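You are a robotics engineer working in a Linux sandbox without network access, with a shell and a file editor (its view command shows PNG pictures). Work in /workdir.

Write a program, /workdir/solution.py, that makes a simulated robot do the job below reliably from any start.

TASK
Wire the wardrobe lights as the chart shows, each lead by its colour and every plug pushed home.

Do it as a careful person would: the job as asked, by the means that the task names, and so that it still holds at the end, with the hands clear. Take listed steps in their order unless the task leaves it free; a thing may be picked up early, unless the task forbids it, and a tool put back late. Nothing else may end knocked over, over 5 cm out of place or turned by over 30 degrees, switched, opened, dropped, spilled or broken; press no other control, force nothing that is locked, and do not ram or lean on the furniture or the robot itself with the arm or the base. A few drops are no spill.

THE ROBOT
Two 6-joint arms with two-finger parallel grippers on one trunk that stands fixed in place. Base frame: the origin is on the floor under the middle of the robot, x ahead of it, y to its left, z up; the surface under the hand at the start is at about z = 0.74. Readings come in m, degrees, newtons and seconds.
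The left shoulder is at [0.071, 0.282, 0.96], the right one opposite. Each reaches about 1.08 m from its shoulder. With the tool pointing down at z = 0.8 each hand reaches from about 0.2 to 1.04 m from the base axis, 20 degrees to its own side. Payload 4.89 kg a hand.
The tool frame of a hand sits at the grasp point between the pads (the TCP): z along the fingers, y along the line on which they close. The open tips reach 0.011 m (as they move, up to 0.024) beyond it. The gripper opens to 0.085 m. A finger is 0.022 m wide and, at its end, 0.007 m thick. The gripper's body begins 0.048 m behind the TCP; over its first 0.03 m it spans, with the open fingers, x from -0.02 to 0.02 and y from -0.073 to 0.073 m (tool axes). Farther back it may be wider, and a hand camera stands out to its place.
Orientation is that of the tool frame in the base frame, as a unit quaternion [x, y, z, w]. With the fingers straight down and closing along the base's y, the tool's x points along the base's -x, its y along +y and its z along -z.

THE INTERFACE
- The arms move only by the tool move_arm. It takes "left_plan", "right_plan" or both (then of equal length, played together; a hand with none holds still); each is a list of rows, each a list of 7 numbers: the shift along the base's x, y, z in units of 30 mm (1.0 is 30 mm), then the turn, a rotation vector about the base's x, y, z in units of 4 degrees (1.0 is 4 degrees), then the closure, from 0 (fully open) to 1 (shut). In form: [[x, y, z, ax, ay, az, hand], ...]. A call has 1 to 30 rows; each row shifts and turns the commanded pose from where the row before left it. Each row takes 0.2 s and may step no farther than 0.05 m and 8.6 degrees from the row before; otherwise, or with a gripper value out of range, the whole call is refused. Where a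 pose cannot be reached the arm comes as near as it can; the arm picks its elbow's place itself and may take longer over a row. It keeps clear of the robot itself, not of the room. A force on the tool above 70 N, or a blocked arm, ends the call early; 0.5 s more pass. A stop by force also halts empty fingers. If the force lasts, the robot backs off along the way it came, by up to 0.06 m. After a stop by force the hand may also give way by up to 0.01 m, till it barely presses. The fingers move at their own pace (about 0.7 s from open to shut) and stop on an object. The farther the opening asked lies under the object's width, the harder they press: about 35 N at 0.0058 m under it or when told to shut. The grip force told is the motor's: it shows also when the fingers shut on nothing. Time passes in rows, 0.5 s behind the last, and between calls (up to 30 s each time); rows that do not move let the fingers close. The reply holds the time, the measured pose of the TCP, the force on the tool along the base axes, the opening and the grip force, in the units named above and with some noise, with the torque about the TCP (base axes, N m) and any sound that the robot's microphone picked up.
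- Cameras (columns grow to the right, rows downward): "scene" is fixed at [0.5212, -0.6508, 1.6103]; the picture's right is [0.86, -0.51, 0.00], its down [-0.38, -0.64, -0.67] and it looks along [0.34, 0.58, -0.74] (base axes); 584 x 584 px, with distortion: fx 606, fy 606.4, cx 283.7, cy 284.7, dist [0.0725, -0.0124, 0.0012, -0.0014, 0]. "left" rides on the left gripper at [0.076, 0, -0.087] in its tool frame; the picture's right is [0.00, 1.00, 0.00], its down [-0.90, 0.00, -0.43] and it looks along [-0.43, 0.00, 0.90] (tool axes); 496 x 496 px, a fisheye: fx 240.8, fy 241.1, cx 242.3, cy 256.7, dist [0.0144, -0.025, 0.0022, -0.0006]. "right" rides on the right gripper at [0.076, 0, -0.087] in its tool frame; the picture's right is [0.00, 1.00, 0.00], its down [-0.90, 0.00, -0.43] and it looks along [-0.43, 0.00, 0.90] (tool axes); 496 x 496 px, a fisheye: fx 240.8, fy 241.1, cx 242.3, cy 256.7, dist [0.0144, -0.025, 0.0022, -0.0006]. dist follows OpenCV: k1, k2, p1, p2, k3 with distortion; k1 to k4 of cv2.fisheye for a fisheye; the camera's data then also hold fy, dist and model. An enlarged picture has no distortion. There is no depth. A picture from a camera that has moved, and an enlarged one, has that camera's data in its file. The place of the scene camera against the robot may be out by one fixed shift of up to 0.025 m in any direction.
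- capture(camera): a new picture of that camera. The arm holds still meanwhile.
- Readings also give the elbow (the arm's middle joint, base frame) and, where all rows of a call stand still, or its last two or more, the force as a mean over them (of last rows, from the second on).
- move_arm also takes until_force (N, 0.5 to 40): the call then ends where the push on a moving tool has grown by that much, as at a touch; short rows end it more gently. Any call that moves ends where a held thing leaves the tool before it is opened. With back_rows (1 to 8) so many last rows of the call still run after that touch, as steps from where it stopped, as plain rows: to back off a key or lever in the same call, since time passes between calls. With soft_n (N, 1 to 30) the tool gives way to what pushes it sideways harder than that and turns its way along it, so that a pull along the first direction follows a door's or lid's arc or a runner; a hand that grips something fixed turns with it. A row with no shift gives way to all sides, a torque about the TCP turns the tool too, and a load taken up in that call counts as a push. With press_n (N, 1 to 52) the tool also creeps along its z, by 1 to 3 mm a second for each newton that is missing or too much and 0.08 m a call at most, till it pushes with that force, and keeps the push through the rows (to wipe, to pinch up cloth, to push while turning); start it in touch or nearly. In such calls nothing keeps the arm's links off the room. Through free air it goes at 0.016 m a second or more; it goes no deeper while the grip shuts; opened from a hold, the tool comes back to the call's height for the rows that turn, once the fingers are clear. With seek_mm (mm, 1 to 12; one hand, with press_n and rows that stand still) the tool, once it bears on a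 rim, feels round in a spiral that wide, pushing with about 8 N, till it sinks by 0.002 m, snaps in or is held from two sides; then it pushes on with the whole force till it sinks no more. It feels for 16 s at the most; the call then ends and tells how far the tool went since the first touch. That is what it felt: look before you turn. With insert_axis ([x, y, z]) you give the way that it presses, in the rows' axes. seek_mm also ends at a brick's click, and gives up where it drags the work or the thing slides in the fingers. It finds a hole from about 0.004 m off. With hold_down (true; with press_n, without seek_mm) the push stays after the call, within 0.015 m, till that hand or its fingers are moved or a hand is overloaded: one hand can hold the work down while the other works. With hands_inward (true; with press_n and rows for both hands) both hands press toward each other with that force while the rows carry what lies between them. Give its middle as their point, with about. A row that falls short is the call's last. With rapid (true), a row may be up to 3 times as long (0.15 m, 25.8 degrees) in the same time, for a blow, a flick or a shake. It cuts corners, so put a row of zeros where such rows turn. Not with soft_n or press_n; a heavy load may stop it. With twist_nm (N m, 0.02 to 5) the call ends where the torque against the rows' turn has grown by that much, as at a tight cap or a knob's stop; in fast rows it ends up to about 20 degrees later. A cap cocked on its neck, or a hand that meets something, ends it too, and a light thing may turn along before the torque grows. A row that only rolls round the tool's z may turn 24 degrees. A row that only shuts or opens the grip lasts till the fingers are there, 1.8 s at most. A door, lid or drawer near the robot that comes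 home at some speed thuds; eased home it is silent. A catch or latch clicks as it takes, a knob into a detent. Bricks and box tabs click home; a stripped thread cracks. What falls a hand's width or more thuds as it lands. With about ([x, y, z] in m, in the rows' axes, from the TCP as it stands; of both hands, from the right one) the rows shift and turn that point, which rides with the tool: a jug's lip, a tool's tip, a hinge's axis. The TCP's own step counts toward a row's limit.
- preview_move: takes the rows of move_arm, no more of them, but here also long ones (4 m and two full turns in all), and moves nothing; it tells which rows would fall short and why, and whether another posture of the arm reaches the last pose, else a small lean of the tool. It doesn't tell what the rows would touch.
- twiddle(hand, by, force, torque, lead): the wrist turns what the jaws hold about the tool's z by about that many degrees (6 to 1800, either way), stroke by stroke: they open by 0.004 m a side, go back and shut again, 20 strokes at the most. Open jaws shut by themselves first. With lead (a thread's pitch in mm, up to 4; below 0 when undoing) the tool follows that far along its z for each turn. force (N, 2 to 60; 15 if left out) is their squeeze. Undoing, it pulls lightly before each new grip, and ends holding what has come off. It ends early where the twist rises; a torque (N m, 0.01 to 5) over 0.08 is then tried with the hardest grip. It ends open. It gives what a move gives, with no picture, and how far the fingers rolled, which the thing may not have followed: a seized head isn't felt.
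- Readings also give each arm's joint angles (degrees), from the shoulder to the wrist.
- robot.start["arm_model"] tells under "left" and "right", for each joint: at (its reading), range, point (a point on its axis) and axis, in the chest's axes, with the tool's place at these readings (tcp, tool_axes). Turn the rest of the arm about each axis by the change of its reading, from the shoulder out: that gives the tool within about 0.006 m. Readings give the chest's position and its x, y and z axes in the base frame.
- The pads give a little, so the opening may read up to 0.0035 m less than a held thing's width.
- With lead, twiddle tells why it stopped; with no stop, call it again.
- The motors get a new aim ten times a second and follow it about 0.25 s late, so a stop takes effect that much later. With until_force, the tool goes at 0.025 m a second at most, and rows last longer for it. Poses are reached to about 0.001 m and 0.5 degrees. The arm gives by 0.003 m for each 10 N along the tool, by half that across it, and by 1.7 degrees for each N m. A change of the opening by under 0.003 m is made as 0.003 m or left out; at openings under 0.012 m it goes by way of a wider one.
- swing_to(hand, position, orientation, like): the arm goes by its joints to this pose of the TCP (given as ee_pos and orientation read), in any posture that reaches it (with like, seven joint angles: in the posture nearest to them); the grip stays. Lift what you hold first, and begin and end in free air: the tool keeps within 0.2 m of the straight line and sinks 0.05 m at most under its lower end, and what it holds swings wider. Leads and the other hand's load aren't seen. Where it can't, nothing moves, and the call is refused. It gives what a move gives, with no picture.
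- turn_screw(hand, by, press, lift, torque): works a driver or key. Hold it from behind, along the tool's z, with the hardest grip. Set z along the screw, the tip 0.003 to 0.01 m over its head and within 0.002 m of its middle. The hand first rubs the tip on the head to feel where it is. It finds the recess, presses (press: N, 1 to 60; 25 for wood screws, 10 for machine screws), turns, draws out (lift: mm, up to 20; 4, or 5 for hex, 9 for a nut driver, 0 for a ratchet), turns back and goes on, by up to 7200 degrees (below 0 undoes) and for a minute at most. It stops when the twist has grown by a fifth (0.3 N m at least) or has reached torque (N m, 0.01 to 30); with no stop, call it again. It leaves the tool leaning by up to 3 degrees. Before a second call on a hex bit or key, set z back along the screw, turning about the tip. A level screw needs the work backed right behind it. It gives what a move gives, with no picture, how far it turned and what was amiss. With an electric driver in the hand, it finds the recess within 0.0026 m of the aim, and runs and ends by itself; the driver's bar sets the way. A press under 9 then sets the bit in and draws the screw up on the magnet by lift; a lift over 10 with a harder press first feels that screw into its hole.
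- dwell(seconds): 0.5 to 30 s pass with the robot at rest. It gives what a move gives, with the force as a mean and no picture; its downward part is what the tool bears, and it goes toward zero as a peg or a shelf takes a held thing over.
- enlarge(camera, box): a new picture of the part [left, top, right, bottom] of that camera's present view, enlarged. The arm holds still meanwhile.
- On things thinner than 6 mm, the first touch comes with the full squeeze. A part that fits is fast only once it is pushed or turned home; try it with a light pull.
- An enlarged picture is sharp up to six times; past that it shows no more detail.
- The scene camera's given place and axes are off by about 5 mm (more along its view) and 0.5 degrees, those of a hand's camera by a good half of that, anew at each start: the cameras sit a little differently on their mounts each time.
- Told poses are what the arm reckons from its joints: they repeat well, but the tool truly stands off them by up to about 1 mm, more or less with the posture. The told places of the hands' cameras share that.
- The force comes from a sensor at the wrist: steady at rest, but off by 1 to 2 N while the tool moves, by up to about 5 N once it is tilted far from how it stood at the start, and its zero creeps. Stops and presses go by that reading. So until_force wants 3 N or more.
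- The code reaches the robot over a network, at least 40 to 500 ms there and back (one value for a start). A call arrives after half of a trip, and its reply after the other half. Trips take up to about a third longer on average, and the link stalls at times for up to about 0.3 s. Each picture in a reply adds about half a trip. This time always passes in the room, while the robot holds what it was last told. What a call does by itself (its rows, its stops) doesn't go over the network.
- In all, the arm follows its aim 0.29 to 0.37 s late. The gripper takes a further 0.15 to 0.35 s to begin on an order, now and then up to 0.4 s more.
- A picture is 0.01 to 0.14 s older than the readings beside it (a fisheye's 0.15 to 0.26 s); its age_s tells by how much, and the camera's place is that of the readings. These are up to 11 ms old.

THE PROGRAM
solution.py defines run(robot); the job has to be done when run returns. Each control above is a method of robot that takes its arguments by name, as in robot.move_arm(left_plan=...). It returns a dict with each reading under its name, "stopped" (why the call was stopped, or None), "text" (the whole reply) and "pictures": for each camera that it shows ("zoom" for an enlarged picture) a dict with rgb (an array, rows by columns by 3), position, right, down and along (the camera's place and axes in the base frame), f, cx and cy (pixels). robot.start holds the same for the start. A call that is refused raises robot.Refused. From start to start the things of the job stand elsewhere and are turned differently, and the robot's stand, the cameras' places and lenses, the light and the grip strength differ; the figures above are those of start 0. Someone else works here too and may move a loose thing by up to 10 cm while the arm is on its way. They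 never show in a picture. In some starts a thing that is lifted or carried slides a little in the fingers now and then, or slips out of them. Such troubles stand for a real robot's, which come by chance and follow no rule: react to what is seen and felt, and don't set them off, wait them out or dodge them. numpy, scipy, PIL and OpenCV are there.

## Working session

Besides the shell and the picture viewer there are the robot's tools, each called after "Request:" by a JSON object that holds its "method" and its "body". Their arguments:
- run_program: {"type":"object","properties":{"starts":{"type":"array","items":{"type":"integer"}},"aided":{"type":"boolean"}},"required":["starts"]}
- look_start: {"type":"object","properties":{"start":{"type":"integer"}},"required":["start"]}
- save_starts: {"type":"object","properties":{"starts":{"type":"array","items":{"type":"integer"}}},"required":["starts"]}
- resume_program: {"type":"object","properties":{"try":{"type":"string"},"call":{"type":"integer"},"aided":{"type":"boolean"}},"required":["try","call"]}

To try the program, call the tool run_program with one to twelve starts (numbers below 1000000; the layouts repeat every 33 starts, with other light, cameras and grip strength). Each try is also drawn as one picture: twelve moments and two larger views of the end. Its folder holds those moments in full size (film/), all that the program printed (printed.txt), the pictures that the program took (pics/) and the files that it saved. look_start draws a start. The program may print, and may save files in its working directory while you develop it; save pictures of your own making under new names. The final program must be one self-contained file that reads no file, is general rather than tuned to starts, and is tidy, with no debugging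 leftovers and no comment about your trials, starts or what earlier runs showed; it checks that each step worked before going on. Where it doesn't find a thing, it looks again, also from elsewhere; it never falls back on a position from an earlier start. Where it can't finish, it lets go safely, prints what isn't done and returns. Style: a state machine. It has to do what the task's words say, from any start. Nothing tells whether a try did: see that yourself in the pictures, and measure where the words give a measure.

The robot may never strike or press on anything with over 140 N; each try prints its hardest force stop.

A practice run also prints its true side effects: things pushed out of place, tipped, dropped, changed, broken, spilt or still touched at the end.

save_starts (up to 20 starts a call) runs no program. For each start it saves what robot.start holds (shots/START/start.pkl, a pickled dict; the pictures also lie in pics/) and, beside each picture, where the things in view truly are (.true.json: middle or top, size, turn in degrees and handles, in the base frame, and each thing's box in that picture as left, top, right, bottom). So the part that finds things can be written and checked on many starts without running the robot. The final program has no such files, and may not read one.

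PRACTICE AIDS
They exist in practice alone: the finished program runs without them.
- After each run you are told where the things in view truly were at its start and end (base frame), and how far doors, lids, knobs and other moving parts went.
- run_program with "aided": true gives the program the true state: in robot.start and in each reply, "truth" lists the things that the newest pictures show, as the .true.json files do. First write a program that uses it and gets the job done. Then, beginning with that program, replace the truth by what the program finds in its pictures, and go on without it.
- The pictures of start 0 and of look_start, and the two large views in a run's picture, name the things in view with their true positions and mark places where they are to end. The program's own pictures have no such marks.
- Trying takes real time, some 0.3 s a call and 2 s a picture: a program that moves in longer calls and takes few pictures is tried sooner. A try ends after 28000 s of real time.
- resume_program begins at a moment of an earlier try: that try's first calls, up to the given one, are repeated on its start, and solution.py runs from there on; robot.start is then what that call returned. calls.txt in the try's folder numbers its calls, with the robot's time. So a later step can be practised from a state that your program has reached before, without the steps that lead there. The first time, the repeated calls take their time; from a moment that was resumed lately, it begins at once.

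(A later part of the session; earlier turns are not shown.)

View /workdir/runs/019_start1036/film.png

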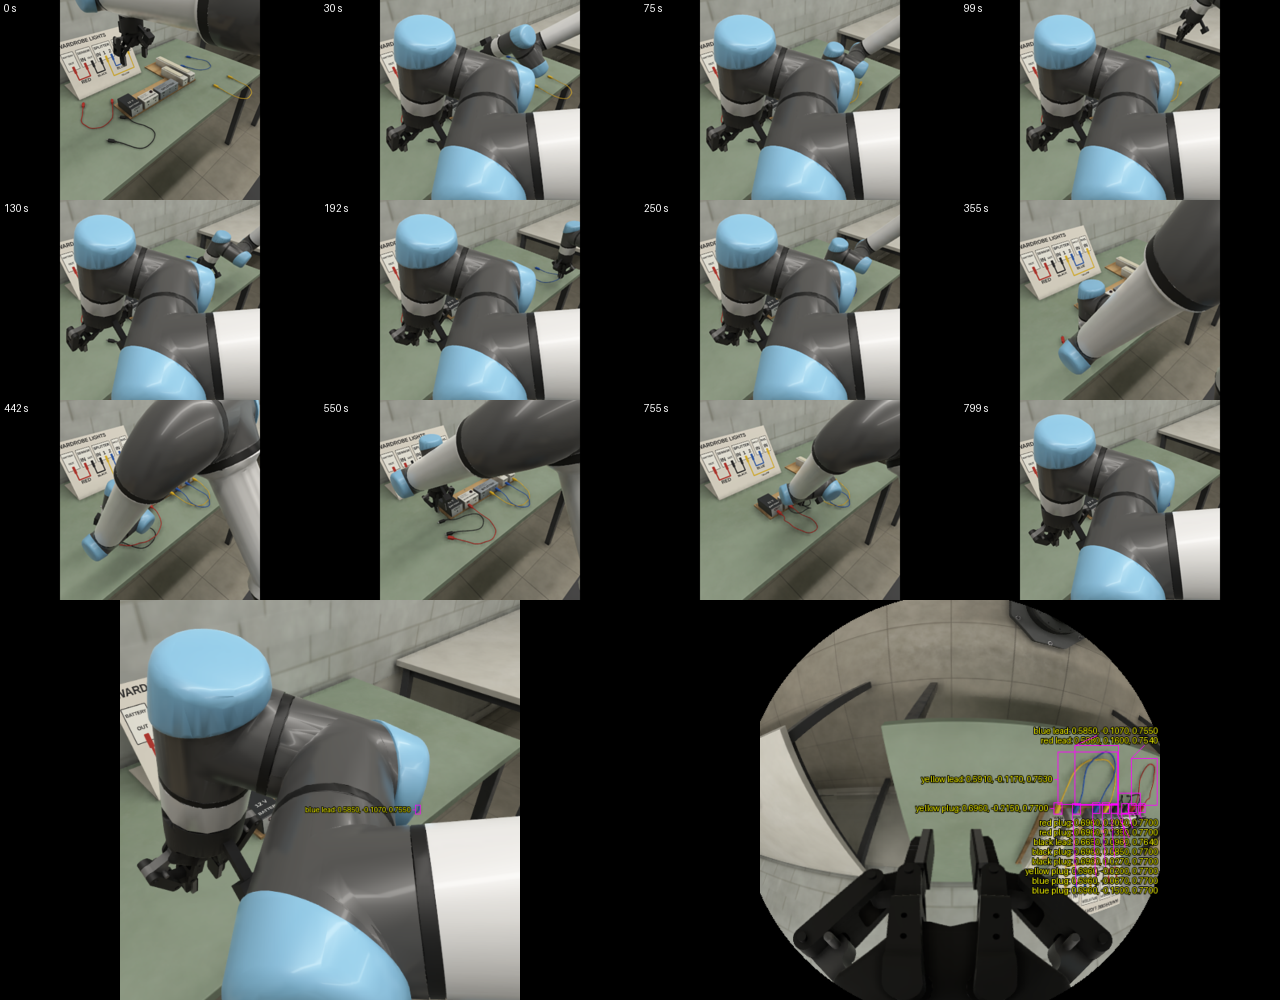

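View /workdir/runs/019_start1055/film.png

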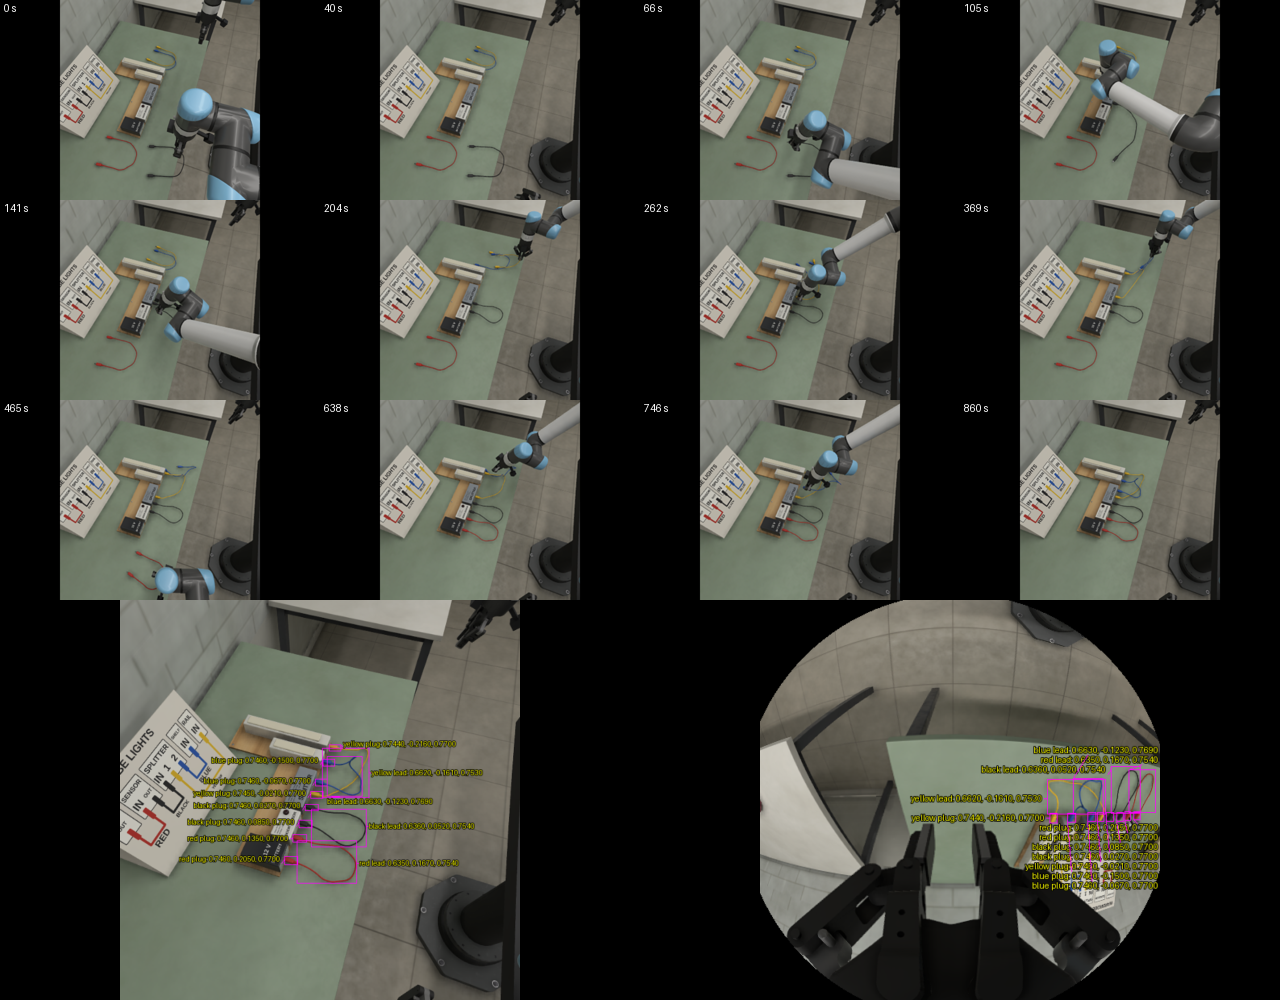

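```bash
cd /workdir && ls runs/019_start1036 runs/019_start1036/film && cat runs/019_start1036/printed.txt && cat runs/019_start1055/printed.txt && ls runs/019_start1036/pics | wc -l && ls src my
```

```text
runs/019_start1036:
calls.txt
film
film.png
pics
printed.txt
solution.py

runs/019_start1036/film:
00_0s.png
01_30s.png
02_75s.png
03_99s.png
04_130s.png
05_192s.png
06_250s.png
07_355s.png
08_442s.png
09_550s.png
10_755s.png
11_799s.png
All eight plugs are home.
All eight plugs are home.
196
my:
build.sh
cam.py
dev.py
devlog.py
ed.py
f.py
f.sh
final_v1.py
hook32.py
lg.sh
lib0.py
m.py
mont.py
scene_0.png
scene_18.png
scene_27.png
scene_9.png
stats.py
sv.py
t1.py
t10.py
t11.py
t12.py
t13.py
t14.py
t15.py
t16.py
t17.py
t18.py
t19.py
t2.py
t20.py
t21.py
t22.py
t23.py
t24.py
t3.py
t4.py
t5.py
t6.py
t7.py
t8.py
t9.py
v.png
v2.png

src:
a_base.py
b_board.py
c_plugs.py
d_arm.py
e_job.py
```

```bash
cd /workdir && ls runs/019_start1036/pics/*.png | tail -16; ls runs/019_start1055/pics/*.png | tail -16; tail -30 runs/019_start1036/calls.txt | cut -c1-220; cat my/mont.py
```

```text
runs/019_start1036/pics/395_zoom.png
runs/019_start1036/pics/419_zoom.png
runs/019_start1036/pics/422_left.png
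runs/019_start1036/pics/424_zoom.png
runs/019_start1036/pics/426_zoom.png
runs/019_start1036/pics/429_zoom.png
runs/019_start1036/pics/437_zoom.png
runs/019_start1036/pics/451_zoom.png
runs/019_start1036/pics/453_zoom.png
runs/019_start1036/pics/455_zoom.png
runs/019_start1036/pics/457_zoom.png
runs/019_start1036/pics/459_zoom.png
runs/019_start1036/pics/462_zoom.png
runs/019_start1036/pics/464_zoom.png
runs/019_start1036/pics/466_zoom.png
runs/019_start1036/pics/469_zoom.png
runs/019_start1055/pics/410_zoom.png
runs/019_start1055/pics/425_zoom.png
runs/019_start1055/pics/427_right.png
runs/019_start1055/pics/429_zoom.png
runs/019_start1055/pics/431_zoom.png
runs/019_start1055/pics/434_zoom.png
runs/019_start1055/pics/442_zoom.png
runs/019_start1055/pics/459_zoom.png
runs/019_start1055/pics/461_zoom.png
runs/019_start1055/pics/463_zoom.png
runs/019_start1055/pics/465_zoom.png
runs/019_start1055/pics/467_zoom.png
runs/019_start1055/pics/470_zoom.png
runs/019_start1055/pics/472_zoom.png
runs/019_start1055/pics/474_zoom.png
runs/019_start1055/pics/476_zoom.png
392 760.0 s move_arm
393 761.3 s move_arm
394 762.6 s move_arm
395 763.9 s move_arm
396 765.2 s move_arm
397 766.5 s move_arm
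398 768.0 s move_arm
399 769.7 s move_arm
400 770.9 s move_arm
401 772.6 s move_arm
402 774.7 s move_arm
403 774.7 s enlarge
404 776.8 s move_arm
405 776.8 s enlarge
406 778.4 s move_arm
407 778.5 s enlarge
408 780.1 s move_arm
409 780.1 s enlarge
410 781.8 s move_arm
411 781.8 s enlarge
412 786.2 s move_arm
413 790.5 s move_arm
414 790.6 s enlarge
415 792.2 s move_arm
416 792.2 s enlarge
417 794.1 s move_arm
418 794.1 s enlarge
419 795.7 s move_arm
420 795.8 s enlarge
421 799.4 s move_arm
import pickle,cv2,numpy as np
for g in range(0,33,9):
    ims=[]
    for s in range(g,g+9):
        if s<33:
            d=pickle.load(open(f'shots/{s}/start.pkl','rb'))
            im=np.ascontiguousarray(d['pictures']['scene']['rgb'][...,::-1])
            cv2.putText(im,str(s),(5,25),0,0.9,(0,255,255),2)
        else: im=np.zeros((584,584,3),np.uint8)
        ims.append(im)
    cv2.imwrite(f'my/scene_{g}.png',np.vstack([np.hstack(ims[i*3:i*3+3]) for i in range(3)]))
```

```bash
cd /workdir && cat src/e_job.py
```

```text
# ---------------------------------------------------------------- the job

GRASP_OPENING = 0.026
CARRY_HEIGHT = 0.08
STANDOFF = 0.012
GUARD_FORCE, RIM_FORCE, PUSH_FORCE = 8.0, 22.0, 45.0
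ARM_STIFFNESS = 2800.0
TRIES_PER_ROUND, MOST_TRIES = 8, 32
CORD_LEANS = (8, 20, 30)

# Where a hand looks over its side of the table from: ahead and aside of the board, and its lean.
OUTLOOKS = ((-0.08, 0.30, 22), (0.06, 0.42, 15), (-0.12, 0.10, 8), (-0.10, 0.26, 10), (0.16, 0.38, 35))

# How far each part of a plug's pose may lie from what is expected.
LYING = (0.004, 0.004, 0.0, 8.0, 0.0, 12.0)
HELD = (0.0, 0.002, 0.004, 0.0, 0.0, 0.0)
AT_SOCKET = (0.004, 0.001, 0.0, 1.0, 0.0, 5.0)


class State(Enum):
    """The steps of the job; each is a method of Wiring."""

    SURVEY = auto()
    CALIBRATE = auto()
    READ_CHART = auto()
    CHOOSE = auto()
    SEARCH = auto()
    BRING_FORWARD = auto()
    INSPECT = auto()
    FETCH = auto()
    GRASP = auto()
    CARRY = auto()
    INSERT = auto()
    PUT_DOWN = auto()
    CONFIRM = auto()
    RESEAT = auto()
    UNPLUG = auto()
    REVIEW = auto()
    FINISH = auto()
    DONE = auto()


class Wiring:
    """The state machine: each state is a method that returns the next state."""

    def __init__(self, robot):
        self.robot = robot
        self.arms = {hand: Arm(robot, hand) for hand in HANDS}
        self.arm = self.arms["left"]
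        self.board = self.chart = None
        # By lead: the order of work, the hand that takes it, and the attempts that it has had.
        self.order, self.hands, self.postponed = [], {}, set()
        self.tries, self.brought = dict.fromkeys(COLOURS, 0), dict.fromkeys(COLOURS, 0)
        # By socket: how its plug stands, and how far out that may seem to be and still count as home.
        self.seated, self.reseated, self.reviewed = set(), set(), set()
        self.allowed_gap = {}
        # The plug at hand: the attempts and pinches spent on it, what was seen of it, and how it is held.
        self.socket = self.colour = None
        self.misses, self.pinched = 0, []
        self.overview, self.spotted = None, []
        self.plug = self.sighting = None
        self.held_at = self.held_lean = None

    def run(self):
        state = State.SURVEY
        while state is not State.DONE:
            try:
                state = getattr(self, state.name.lower())()
            except self.robot.Refused as refusal:
                print(f"The robot refused an order in {state.name}: {refusal}")
                state = State.DONE if state is State.FINISH else State.FINISH

    # ------------------------------------------------------------ helpers

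    def use(self, hand):
        """Work with this hand, with the other one out of its way."""
        for arm in self.arms.values():
            if arm.hand != hand:
                self.park(arm)
        self.arm = self.arms[hand]

    @staticmethod
    def park(arm):
        place = np.array([0.45, 0.5 * arm.side, 1.05])
        if np.linalg.norm(arm.tcp - place) > 0.02:
            arm.travel(place, 0, 20)

    def obstacles(self):
        """Boxes round the board's parts and the seated plugs, in the board's frame."""
        plugs = [((-0.045, y - 0.009, SOCKET_Z - 0.009), (0.0, y + 0.009, SOCKET_Z + 0.009))
                 for y in SOCKET_Y[sorted(self.seated)]]
        return self.board.boxes + plugs

    def sight(self, view, near):
        return Sighting(view, self.arm.table, self.colour, self.board, self.obstacles() + [CHART_DRAWING], near)

    def is_free(self, tcp, yaw, lean, opening):
        """Whether the hand reaches this pose and touches neither the board, a seated plug nor the chart."""
        if not self.arm.reaches(tcp, yaw, lean):
            return False
        points = self.board.to_board(gripper_points(opening) @ attitude(yaw, lean).T + tcp)
        return box_distance(points, self.obstacles() + [CHART_ROOM]).min() > 0.002

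    def pinch_pose(self, point, yaw, depth, leans, opening=GRASP_OPENING):
        """The TCP and lean at which the pads reach this depth below the point, or None."""
        for lean in leans:
            slope = np.radians(lean)
            along = FINGER_TIP - (depth - PAD_HALF * abs(np.sin(slope))) / np.cos(slope)
            tcp = point - along * attitude(yaw, lean)[:, 2]
            if self.is_free(tcp, yaw, lean, opening) and self.arm.reaches(tcp + CARRY_HEIGHT * UP, yaw, lean):
                return tcp, lean
        return None

    def grasp_pose(self, plug):
        leans = [np.clip(lean + plug[4], -10, 35) for lean in (18, 24, 12, 30, 6)]
        return self.pinch_pose(place_plug(plug, (-0.003, 0, 0)), plug[3], 0.005, leans)

    def look_down_on(self, point, radius):
        """Bring the camera as nearly above the point as the arm and the chart allow, and look."""
        for back, lean in product(np.arange(0.0, 0.4, 0.02), (0, 12, 24)):
            yaw = np.clip(bearing(point - self.arm.shoulder), -30, 30)
            tcp = point + 0.21 * UP - back * heading(yaw) - attitude(yaw, lean) @ CAMERA_PLACE
            if np.degrees(np.arctan2(back, 0.21)) < lean + 22 and self.is_free(tcp, yaw, lean, GRASP_OPENING):
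                self.arm.travel(tcp, yaw, lean)
                return self.sight(self.arm.look_at(point, radius), point)
        return None

    def sockets_of(self, colour):
        return [k for k, wanted in enumerate(self.chart) if wanted == colour]

    def home(self, socket):
        """The pose of a plug that is home in this socket."""
        return np.array([*(self.board.socket(socket) - BODY_FRONT * self.board.ahead), self.board.yaw, 0.0, 0.0])

    def mate(self):
        """The socket that holds the other end of the lead at hand, or None."""
        return next((k for k in self.sockets_of(self.colour) if k in self.seated), None)

    def let_go(self):
        self.arm.set_opening(GRASP_OPENING)
        self.arm.go(raised(self.arm.tcp, TRAVEL_Z), step=0.02)

    # ------------------------------------------------------------ getting to know the scene

    def survey(self):
        """Find the board, and take the leads in the order in which they lie from the robot."""
        for ahead, aside in ((0.70, 0.27), (0.62, 0.22), (0.76, 0.33)):
            views = []
            for arm in self.arms.values():
                arm.travel(np.array([ahead, aside * arm.side, 1.02]), 0, 25)
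                views.append(arm.look())
                points = Grid((0.6, -0.45), (1.1, 0.45), 0.005).points(TABLE_Z)
                arm.table = table_colour(views[-1].sample(points)[views[-1].sees(points)])
            score, board = find_board(views, [arm.table for arm in self.arms.values()])
            if score > 0.15:
                self.board = board
                self.order = sorted(COLOURS, key=lambda colour: self.nearest_plug(views, colour))
                return State.CALIBRATE
        print("The board is not to be seen.")
        return State.FINISH

    def nearest_plug(self, views, colour):
        """How far ahead of the robot the nearest plug of this colour lies."""
        distances, covers = [np.inf], self.obstacles() + [CHART_DRAWING]
        for arm, view in zip(self.arms.values(), views):
            sighting = Sighting(view, arm.table, colour, self.board, covers, self.board.origin)
            distances += [plug[0] for plug in sighting.plugs(*self.table_part(arm.side))]
        return min(distances)

    def table_part(self, side):
        """The corners of the table's half on this side."""
        corners = self.board.origin + np.array([[-0.30, -0.12 * side, 0.0], [0.50, 0.75 * side, 0.0]])
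        return corners.min(0), corners.max(0)

    def calibrate(self):
        """Measure where each camera sits on its hand, then fit the board to its sockets."""
        for back in (0.0, 0.02, -0.02):
            views = []
            for arm in self.arms.values():
                self.use(arm.hand)
                arm.mount_error = np.zeros(3)
                for aside in (0.0, 0.06, -0.06):
                    arm.travel(self.board.to_base([-0.16 + back, aside, 0.11]), 0, 5)
                    error, share = find_mount_error(arm.look([142, 220, 342, 420]), arm.table)
                    if share > 0.75:
                        arm.mount_error = error
                        break
                for aside in (0.05, 0.17):
                    arm.travel(self.board.to_base([-0.06 - back, aside * arm.side, 0.13]), 0, 25)
                    views.append(arm.look([117, 131, 367, 381]))
            board = refine_board(self.board, views)
            if board is not None and all(arm.mount_error.any() for arm in self.arms.values()):
                self.board = board
                return State.READ_CHART
        print("The sockets could not be located.")
        return State.FINISH

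    def read_chart(self):
        """Read which colour goes into which socket, and give each lead to the hand on its sockets' side."""
        for ahead, aside in ((0.0, 0.08), (-0.06, 0.0), (0.04, 0.12), (-0.12, 0.08)):
            self.arm.travel(self.board.to_base([ahead, aside, 0.27]), 0, 55)
            self.chart = read_chart(self.arm.look([122, 110, 362, 350]))
            if self.chart is not None:
                self.hands = {colour: "left" if SOCKET_Y[self.sockets_of(colour)].mean() > 0 else "right"
                              for colour in COLOURS}
                self.arm.go(self.arm.tcp - 0.08 * self.board.ahead, lean=20)
                return State.CHOOSE
        print("The chart could not be read.")
        return State.FINISH

    # ------------------------------------------------------------ getting hold of a plug

    def choose(self):
        """Take the next empty socket: of a lead's two, first the one farther from its hand."""
        for colour in sorted(self.order, key=lambda colour: self.tries[colour] // TRIES_PER_ROUND):
            empty = [k for k in self.sockets_of(colour) if k not in self.seated]
            if empty and self.tries[colour] < MOST_TRIES:
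                if colour != self.colour:
                    self.misses, self.pinched = 0, []
                self.use(self.hands[colour])
                self.socket, self.colour = min(empty, key=lambda k: self.arm.side * SOCKET_Y[k]), colour
                self.tries[colour] += 1
                self.misses += 1
                self.reviewed.clear()
                self.arm.set_opening(GRASP_OPENING)
                return State.SEARCH
        return State.REVIEW

    def search(self):
        """Look over the hand's side of the table from place to place until the lead's loose plugs show."""
        arm, loose = self.arm, 2 if self.mate() is None else 1
        self.plug, self.spotted = None, []
        for ahead, aside, lean in np.roll(OUTLOOKS, 1 - self.misses, axis=0):
            arm.travel(self.board.to_base([ahead, aside * arm.side, 0.28]), 0, lean)
            overview = self.sight(arm.look(), self.board.to_base([ahead, aside * arm.side, 0.0]))
            spotted = overview.plugs(*self.table_part(arm.side))[:loose]
            if len(spotted) > len(self.spotted):
                self.overview, self.spotted = overview, spotted
            if len(spotted) == loose:
                break
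        if not self.spotted and self.mate() is None:
            self.hands[self.colour] = next(hand for hand in HANDS if hand != arm.hand)
            return State.CHOOSE
        if not self.spotted:
            arm.travel(self.board.to_base([-0.12, SOCKET_Y[self.mate()], 0.28]), 0, 8)
            self.overview = self.sight(arm.look(), self.board.socket(self.mate()))
            return State.FETCH
        self.spotted.sort(key=lambda plug: (self.misses > 5 and self.grasp_pose(plug) is None, arm.side * plug[1]))
        farthest = max(self.board.to_board(plug[:3])[0] for plug in self.spotted)
        if farthest > 0.06 and self.mate() is None and self.brought[self.colour] < len(OUTLOOKS):
            return State.BRING_FORWARD
        return State.INSPECT

    def bring_forward(self):
        """Draw a lead that lies beside or behind the board to the front, by the middle of its cord."""
        self.brought[self.colour] += 1
        grip = self.pinch_cord(self.spotted[-1], CORD_LENGTH / 2)
        if grip is None:
            self.misses += 1
        else:
            self.drag(self.board.to_base([-0.20, 0.40 * self.arm.side, 0.0]), 90 * self.arm.side - grip[1])
        return State.SEARCH

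    def inspect(self):
        """Look at a spotted plug from close by, and decide whether the hand can take it."""
        stuck = self.misses % 3 == 0
        for spot in self.spotted:
            self.sighting = self.look_down_on(spot[:3], 0.09)
            plugs = self.sighting.plugs(spot[:3] - 0.12, spot[:3] + 0.12) if self.sighting else []
            if plugs:
                nearest = min(plugs, key=lambda plug: np.linalg.norm(plug[:3] - spot[:3]))
                self.plug, share = fit_plug([self.sighting], nearest, LYING, resting=True)
                if share > 0.4:
                    break
        else:
            self.plug = self.spotted[0]
            return State.FETCH if stuck or self.grasp_pose(self.plug) is None else State.CHOOSE
        crowded = self.sighting.clutter(self.plug[None, :3], self.plug[3:4], 0.011)[0] > 0.28
        if crowded and self.colour not in self.postponed:
            self.postponed.add(self.colour)
            self.order.sort(key=lambda colour: colour == self.colour)
            return State.CHOOSE
        awkward = self.grasp_pose(self.plug) is None or (crowded and self.misses % 3 == 1)
        return State.FETCH if stuck or awkward else State.GRASP

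    def fetch(self):
        """Draw a plug that can't be seen or taken into the open by its cord."""
        grip = self.pinch_cord(self.plug, 0.03)
        if grip is not None:
            way, towards = grip
            loose = self.arm.tcp + way * heading(towards) if self.plug is None else self.plug[:3]
            place = self.drag_target(loose, way)
            self.drag(place, np.clip(bearing(loose - place), -70, 70) - towards)
        return State.CHOOSE

    def drag_target(self, loose, way):
        """Where to take the cord so that the plug, this far along it, trails into the open."""
        board, side, mate = self.board, self.arm.side, self.mate()
        places = board.to_base([(ahead, aside * side, 0.0) for ahead in np.arange(-0.20, -0.08, 0.02)
                                for aside in np.arange(-0.14, 0.48, 0.02)])
        pull = (places - loose) * [1, 1, 0]
        lengths = np.linalg.norm(pull, axis=1) + 1e-6
        moved = np.maximum(lengths - way + PLUG_TAIL, 0)
        ends = board.to_board(loose + pull * (moved / lengths)[:, None]) * [1, 1, 0] + SOCKET_Z * UP
        room = np.minimum(box_distance(ends, self.obstacles()), 0.08)
        cost = 0.15 * np.linalg.norm(ends - [-0.07, 0.34 * side, 0.0], axis=1) - room - 0.5 * np.minimum(moved, 0.06)
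        if mate is not None:
            stretch = np.linalg.norm((places - place_plug(self.home(mate), (PLUG_TAIL, 0, 0)))[:, :2], axis=1)
            cost += 10 * np.maximum(stretch - 0.85 * (CORD_LENGTH - way), 0)
        return places[cost.argmin()]

    def cord_from(self, plug):
        """The cord as it shows from each known end: points, ways to them from this plug, yaws towards it."""
        others = [spot for spot in self.spotted if plug is None or np.linalg.norm(spot[:3] - plug[:3]) > 0.02]
        others += [] if self.mate() is None else [self.home(self.mate())]
        parts = [] if plug is None else [self.overview.follow_cord(plug)]
        for points, ways, yaws in map(self.overview.follow_cord, others):
            parts.append((points, CORD_LENGTH - ways, yaws + 180))
        return [np.concatenate(column) for column in zip(*parts)]

    def pinch_cord(self, plug, wanted):
        """Pinch the cord at a free place, as nearly as can be at the wanted way from the plug.

        Gives the way there and the cord's yaw towards the plug, or None if the fingers hold nothing.
        """
        arm, depth = self.arm, CORD_RADIUS - 0.0005
        points, ways, yaws = self.cord_from(plug)
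        if not len(points):
            return None
        cost = np.abs(ways - wanted) + 2 * self.overview.clutter(points, yaws) + (ways < 0.02)
        for tried in self.pinched:
            cost += 0.08 * (np.linalg.norm(points - tried, axis=1) < 0.025)
        for k in np.argsort(cost):
            yaw = min(wrap(yaws[k]), wrap(yaws[k] + 180), key=abs)
            pose = self.pinch_pose(points[k], yaw, depth, CORD_LEANS, GRASP_OPENING + 0.008)
            if pose is not None:
                break
        else:
            return None
        self.pinched.append(points[k])
        if not arm.travel(pose[0] + 0.035 * UP, yaw, pose[1]):
            return None
        spot = self.sight(arm.look_at(points[k], 0.05), points[k]).cord_near(points[k], yaw)
        pose = spot and self.pinch_pose(*spot, depth, CORD_LEANS)
        if pose is None:
            return None
        arm.go(pose[0] + 0.03 * UP, yaw=spot[1], lean=pose[1])
        if self.lower(pose[0]):
            arm.set_opening(0.0)
            if 0.0008 < arm.opening < 2 * CORD_RADIUS:
                return ways[k], yaws[k] + spot[1] - yaw
        self.let_go()
        return None

    def drag(self, place, swing):
        """Lift the pinched cord, take it to a place while turning it by the swing, and lay it down."""
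        arm = self.arm
        low, high = arm.tcp[2], arm.tcp[2] + 0.04
        if arm.go(raised(arm.tcp, high), until_force=GUARD_FORCE):
            arm.go(*self.way_round(raised(place, high), True), yaw=np.clip(arm.yaw + wrap(swing), -120, 120),
                   until_force=GUARD_FORCE)
        arm.go(arm.tcp + (low + 0.004 - arm.tcp[2]) * UP, until_force=GUARD_FORCE)
        self.let_go()

    def grasp(self):
        """Look at the plug from one side, where its pitch shows, and from just above; then take it."""
        arm, middle, yaw = self.arm, self.plug[:3], self.plug[3]
        tcp, lean = self.grasp_pose(self.plug)
        sides = sorted((raised(tcp + aside * heading(yaw + 90), TRAVEL_Z) for aside in (0.09, -0.09)),
                       key=lambda place: -box_distance(self.board.to_board(place), self.board.boxes))
        places = [(place, 0.055) for place in sides if self.is_free(place, yaw, lean, GRASP_OPENING)][:1]
        sightings = [self.sighting]
        for place, radius in places + [(tcp + 0.04 * UP, 0.04)]:
            if not arm.travel(place, yaw, lean):
                return State.CHOOSE
            sightings.append(self.sight(arm.look_at(middle, radius), middle))
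        plug, agreement = settle_plug(sightings, self.plug)
        if agreement < 0.5:
            return State.CHOOSE
        if self.grasp_pose(plug) is None:
            return State.FETCH
        if self.take(plug):
            return State.CARRY
        self.let_go()
        return State.CHOOSE

    def take(self, plug):
        """Lower the fingers round the plug and shut them; True if they hold it."""
        arm = self.arm
        tcp, lean = self.grasp_pose(plug)
        arm.go(tcp + 0.02 * UP, yaw=plug[3], lean=lean)
        if not self.lower(tcp):
            return False
        arm.set_opening(0.0)
        self.held_at = (plug[:3] - arm.tcp) @ arm.axes * [1, 0, 1]
        self.held_lean = arm.lean - plug[4]
        return self.holds_plug()

    def lower(self, tcp):
        """Lower the hand gently; True if it got there, or so nearly that it may rest on a cord."""
        self.arm.go(tcp, step=0.004, until_force=GUARD_FORCE)
        if self.arm.stopped:
            self.arm.nudge(0.001 * UP)
        return np.linalg.norm(self.arm.tcp - tcp) < 0.005

    def holds_plug(self):
        return 2 * PLUG_HALF - 0.0035 < self.arm.opening < 2 * PLUG_HALF + 0.0015

    # ------------------------------------------------------------ plugging in

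    def way_round(self, target, trailing):
        """The corners of a level way to a target in front of the board, round the board's end."""
        ahead, aside, height = self.board.to_board(self.arm.tcp)
        corners = []
        if ahead > -0.04 and trailing and 0.2 < abs(aside) < 0.31:
            aside = np.copysign(0.31, aside)
            corners.append((ahead, aside, height))
        if ahead > -0.07:
            corners.append((-0.09, aside, height))
        return [*map(self.board.to_base, corners), target]

    def tcp_for_tip(self, tip):
        """Where the TCP is when the held plug lies level with its tip at this point."""
        return tip - PLUG_TIP * self.board.ahead - attitude(self.board.yaw, self.held_lean) @ self.held_at

    def carry(self):
        """Bring the plug before its socket, giving up where the cord holds it back."""
        arm = self.arm
        before = self.tcp_for_tip(self.board.socket(self.socket) - STANDOFF * self.board.ahead)
        height = arm.tcp[2] + CARRY_HEIGHT
        above = raised(before - 0.015 * self.board.ahead, height)
        arrived = (arm.go(raised(arm.tcp, height), until_force=GUARD_FORCE)
                   and arm.go(*self.way_round(above, self.mate() is None), yaw=self.board.yaw,
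                              lean=self.held_lean, until_force=GUARD_FORCE)
                   and arm.go(before, until_force=GUARD_FORCE))
        return State.INSERT if arrived and self.holds_plug() else State.PUT_DOWN

    def insert(self):
        """Aim the plug by eye and push it home; where it meets the rim, aim anew and try again."""
        arm, board = self.arm, self.board
        socket = board.socket(self.socket)
        centre = arm.tcp + arm.axes @ self.held_at
        sighting = self.sight(arm.look_at(centre, 0.036), centre)
        mouth = find_socket(sighting.view, board, socket, 0.004)
        plug, share = fit_plug([sighting], np.array([*centre, board.yaw, 0.0, 0.0]), HELD)
        # A plug that is held askew hides the socket or matches badly; after many misses it is tried all the same.
        askew = (mouth is None and self.misses < 6) or share < 0.5 - 0.05 * self.misses
        if askew or np.linalg.norm(plug[:3] - centre) > 0.007:
            return State.PUT_DOWN
        mouth = socket if mouth is None else mouth
        ray = (plug[:3] - sighting.view.eye) / np.linalg.norm(plug[:3] - sighting.view.eye)
        self.held_at = (plug[:3] - 0.5 * ((plug[:3] - centre) @ ray) * ray - arm.tcp) @ arm.axes
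        for attempt, (aside, up) in enumerate(((0, 0), (0, 0), (0, 1), (0, -1), (1, 0), (-1, 0))):
            aim = mouth + 0.0025 * (aside * board.left + up * UP)
            arm.go(self.tcp_for_tip(aim - 0.004 * board.ahead), yaw=board.yaw, lean=self.held_lean, step=0.004)
            snapped, entered, touch = self.push(RIM_FORCE, 0.04)
            if snapped or entered:
                self.allowed_gap[self.socket] = 0.003 if snapped else -np.inf
                self.reseated.discard(self.socket)
                self.let_go()
                return State.CONFIRM
            if attempt == 0 and touch is not None:
                # The picture gave only the plug's line of sight; the touch tells where on it the plug is.
                short = self.tcp_for_tip(aim) @ board.ahead - touch
                self.held_at = self.held_at + np.clip(short, -0.005, 0.005) / (ray @ board.ahead) * ray @ arm.axes
            arm.go(arm.tcp + ((self.tcp_for_tip(aim) - arm.tcp) @ board.ahead - 0.006) * board.ahead, step=0.004)
            if not self.holds_plug():
                break
        return State.PUT_DOWN

    def push(self, limit, stroke):
        """Push ahead in small steps, harder than the limit only on a plug that sinks in, then ease off.

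        Gives whether the plug snapped home, whether it sank in at all, and where it first touched.
        """
        arm, ahead = self.arm, self.board.ahead
        unloaded, touch = arm.force, None
        for _ in range(round(stroke / 0.002)):
            moved = arm.nudge(0.002 * ahead)
            snapped, load, depth = "snap" in arm.heard, (unloaded - arm.force) @ ahead, arm.tcp @ ahead
            touch = depth if touch is None and load > 2.5 else touch
            sunk = 0.0 if touch is None else depth - touch
            if snapped or not moved or load > (PUSH_FORCE if sunk > 0.0015 else limit):
                break
        if snapped:
            arm.nudge(0.004 * ahead)
        arm.nudge(-max((unloaded - arm.force) @ ahead, 0.0) / ARM_STIFFNESS * ahead)
        return snapped, sunk > 0.006, touch

    def put_down(self):
        """Lay the plug on the table with its cord drawn out, to take it afresh."""
        arm, board, mate = self.arm, self.board, self.mate()
        if self.holds_plug():
            ahead, aside, height = board.to_board(arm.tcp)
            if ahead < 0 and abs(aside) < 0.3:
                free = arm.go(board.to_base([min(ahead, -0.10), aside, height + 0.02]), until_force=GUARD_FORCE)
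                if free and mate is not None:
                    arm.go(board.to_base([-0.10, SOCKET_Y[mate] + 0.26 * arm.side, height + 0.02]),
                           yaw=45 * arm.side, until_force=GUARD_FORCE)
            drop = (arm.tcp + arm.axes @ self.held_at - board.origin)[2] - PLUG_HALF - 0.002
            arm.go(arm.tcp - drop * UP, until_force=GUARD_FORCE)
        self.let_go()
        return State.CHOOSE

    # ------------------------------------------------------------ checking

    def confirm(self):
        """Look whether the plug at this socket is home; one that is not gets a second push, then comes out."""
        self.seated.discard(self.socket)
        board, home = self.board, self.home(self.socket)
        for back in (0.02, 0.07):
            sighting = self.look_down_on(home[:3] - back * board.ahead, back + 0.04)
            self.plug, share = fit_plug([sighting], home, AT_SOCKET) if sighting else (None, 0.0)
            if share > 0.5:
                break
        else:
            return State.CHOOSE
        gap = (home - self.plug)[:3] @ board.ahead
        if gap <= self.allowed_gap[self.socket]:
            self.seated.add(self.socket)
            self.reseated.discard(self.socket)
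            self.allowed_gap[self.socket] = max(gap + 0.001, 0.002)
            self.misses, self.pinched = 0, []
            return State.CHOOSE
        self.tries[self.colour] += 1
        if self.tries[self.colour] > MOST_TRIES:
            return State.CHOOSE
        return State.UNPLUG if self.socket in self.reseated else State.RESEAT

    def reseat(self):
        """Push a plug that stands out of its socket home by its shoulders, holding it by the sleeve."""
        arm = self.arm
        self.reseated.add(self.socket)
        sleeve = place_plug(self.plug, (BODY_REAR - PAD_HALF - 0.002, 0, 0))
        pose = self.pinch_pose(sleeve, self.plug[3], 0.009, (0,))
        if pose and arm.travel(pose[0] + 0.03 * UP, self.plug[3], pose[1]) and self.lower(pose[0]):
            arm.set_opening(0.0)
            latched = self.push(PUSH_FORCE - 10, 0.02)[0] or self.allowed_gap[self.socket] > 0
            self.allowed_gap[self.socket] = 0.004 if latched else 0.0015
        self.let_go()
        return State.CONFIRM

    def unplug(self):
        """Draw a plug that has jammed out of its socket by its body."""
        arm = self.arm
        self.reseated.discard(self.socket)
        pose = self.grasp_pose(self.plug)
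        if pose and arm.travel(pose[0] + 0.04 * UP, self.plug[3], pose[1]) and self.take(self.plug):
            unloaded = arm.force
            arm.nudge(-0.022 * self.board.ahead)
            if np.linalg.norm(arm.force - unloaded) < GUARD_FORCE:
                return State.PUT_DOWN
        self.let_go()
        return State.CONFIRM

    def review(self):
        """Look again at each plug that later work may have pulled at."""
        due = sorted(self.seated - self.reviewed, key=lambda k: self.hands[self.chart[k]] != self.arm.hand)
        if not due:
            return State.FINISH
        self.socket, self.colour = due[0], self.chart[due[0]]
        self.reviewed.add(self.socket)
        self.use(self.hands[self.colour])
        return State.CONFIRM

    def finish(self):
        """Let go, take both hands clear and tell how the job stands."""
        if self.holds_plug():
            self.put_down()
        for arm in self.arms.values():
            arm.set_opening(GRASP_OPENING)
            self.park(arm)
        empty = [k + 1 for k in range(len(SOCKET_Y)) if k not in self.seated]
        print(f"Not done: no plug is home in sockets {empty}, counted from the left." if empty
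              else "All eight plugs are home.")
        return State.DONE


def run(robot):
    Wiring(robot).run()
```

```bash
cd /workdir && python3 - <<'E'
import cv2,numpy as np,glob
for s,names in (('1036',['437','451','453','455','457','459','462','464','466','469','429','426']),('1055',['442','459','461','463','465','467','470','472','474','476','434','431'])):
    ims=[]
    for n in names:
        im=cv2.resize(cv2.imread(f'runs/019_start{s}/pics/{n}_zoom.png'),(420,420),interpolation=cv2.INTER_AREA)
        cv2.putText(im,n,(5,25),0,0.8,(0,255,255),2); ims.append(im)
    cv2.imwrite(f'my/end_{s}.png',np.vstack([np.hstack(ims[i*4:i*4+4]) for i in range(3)]))
E
```

```text
(no output)
```

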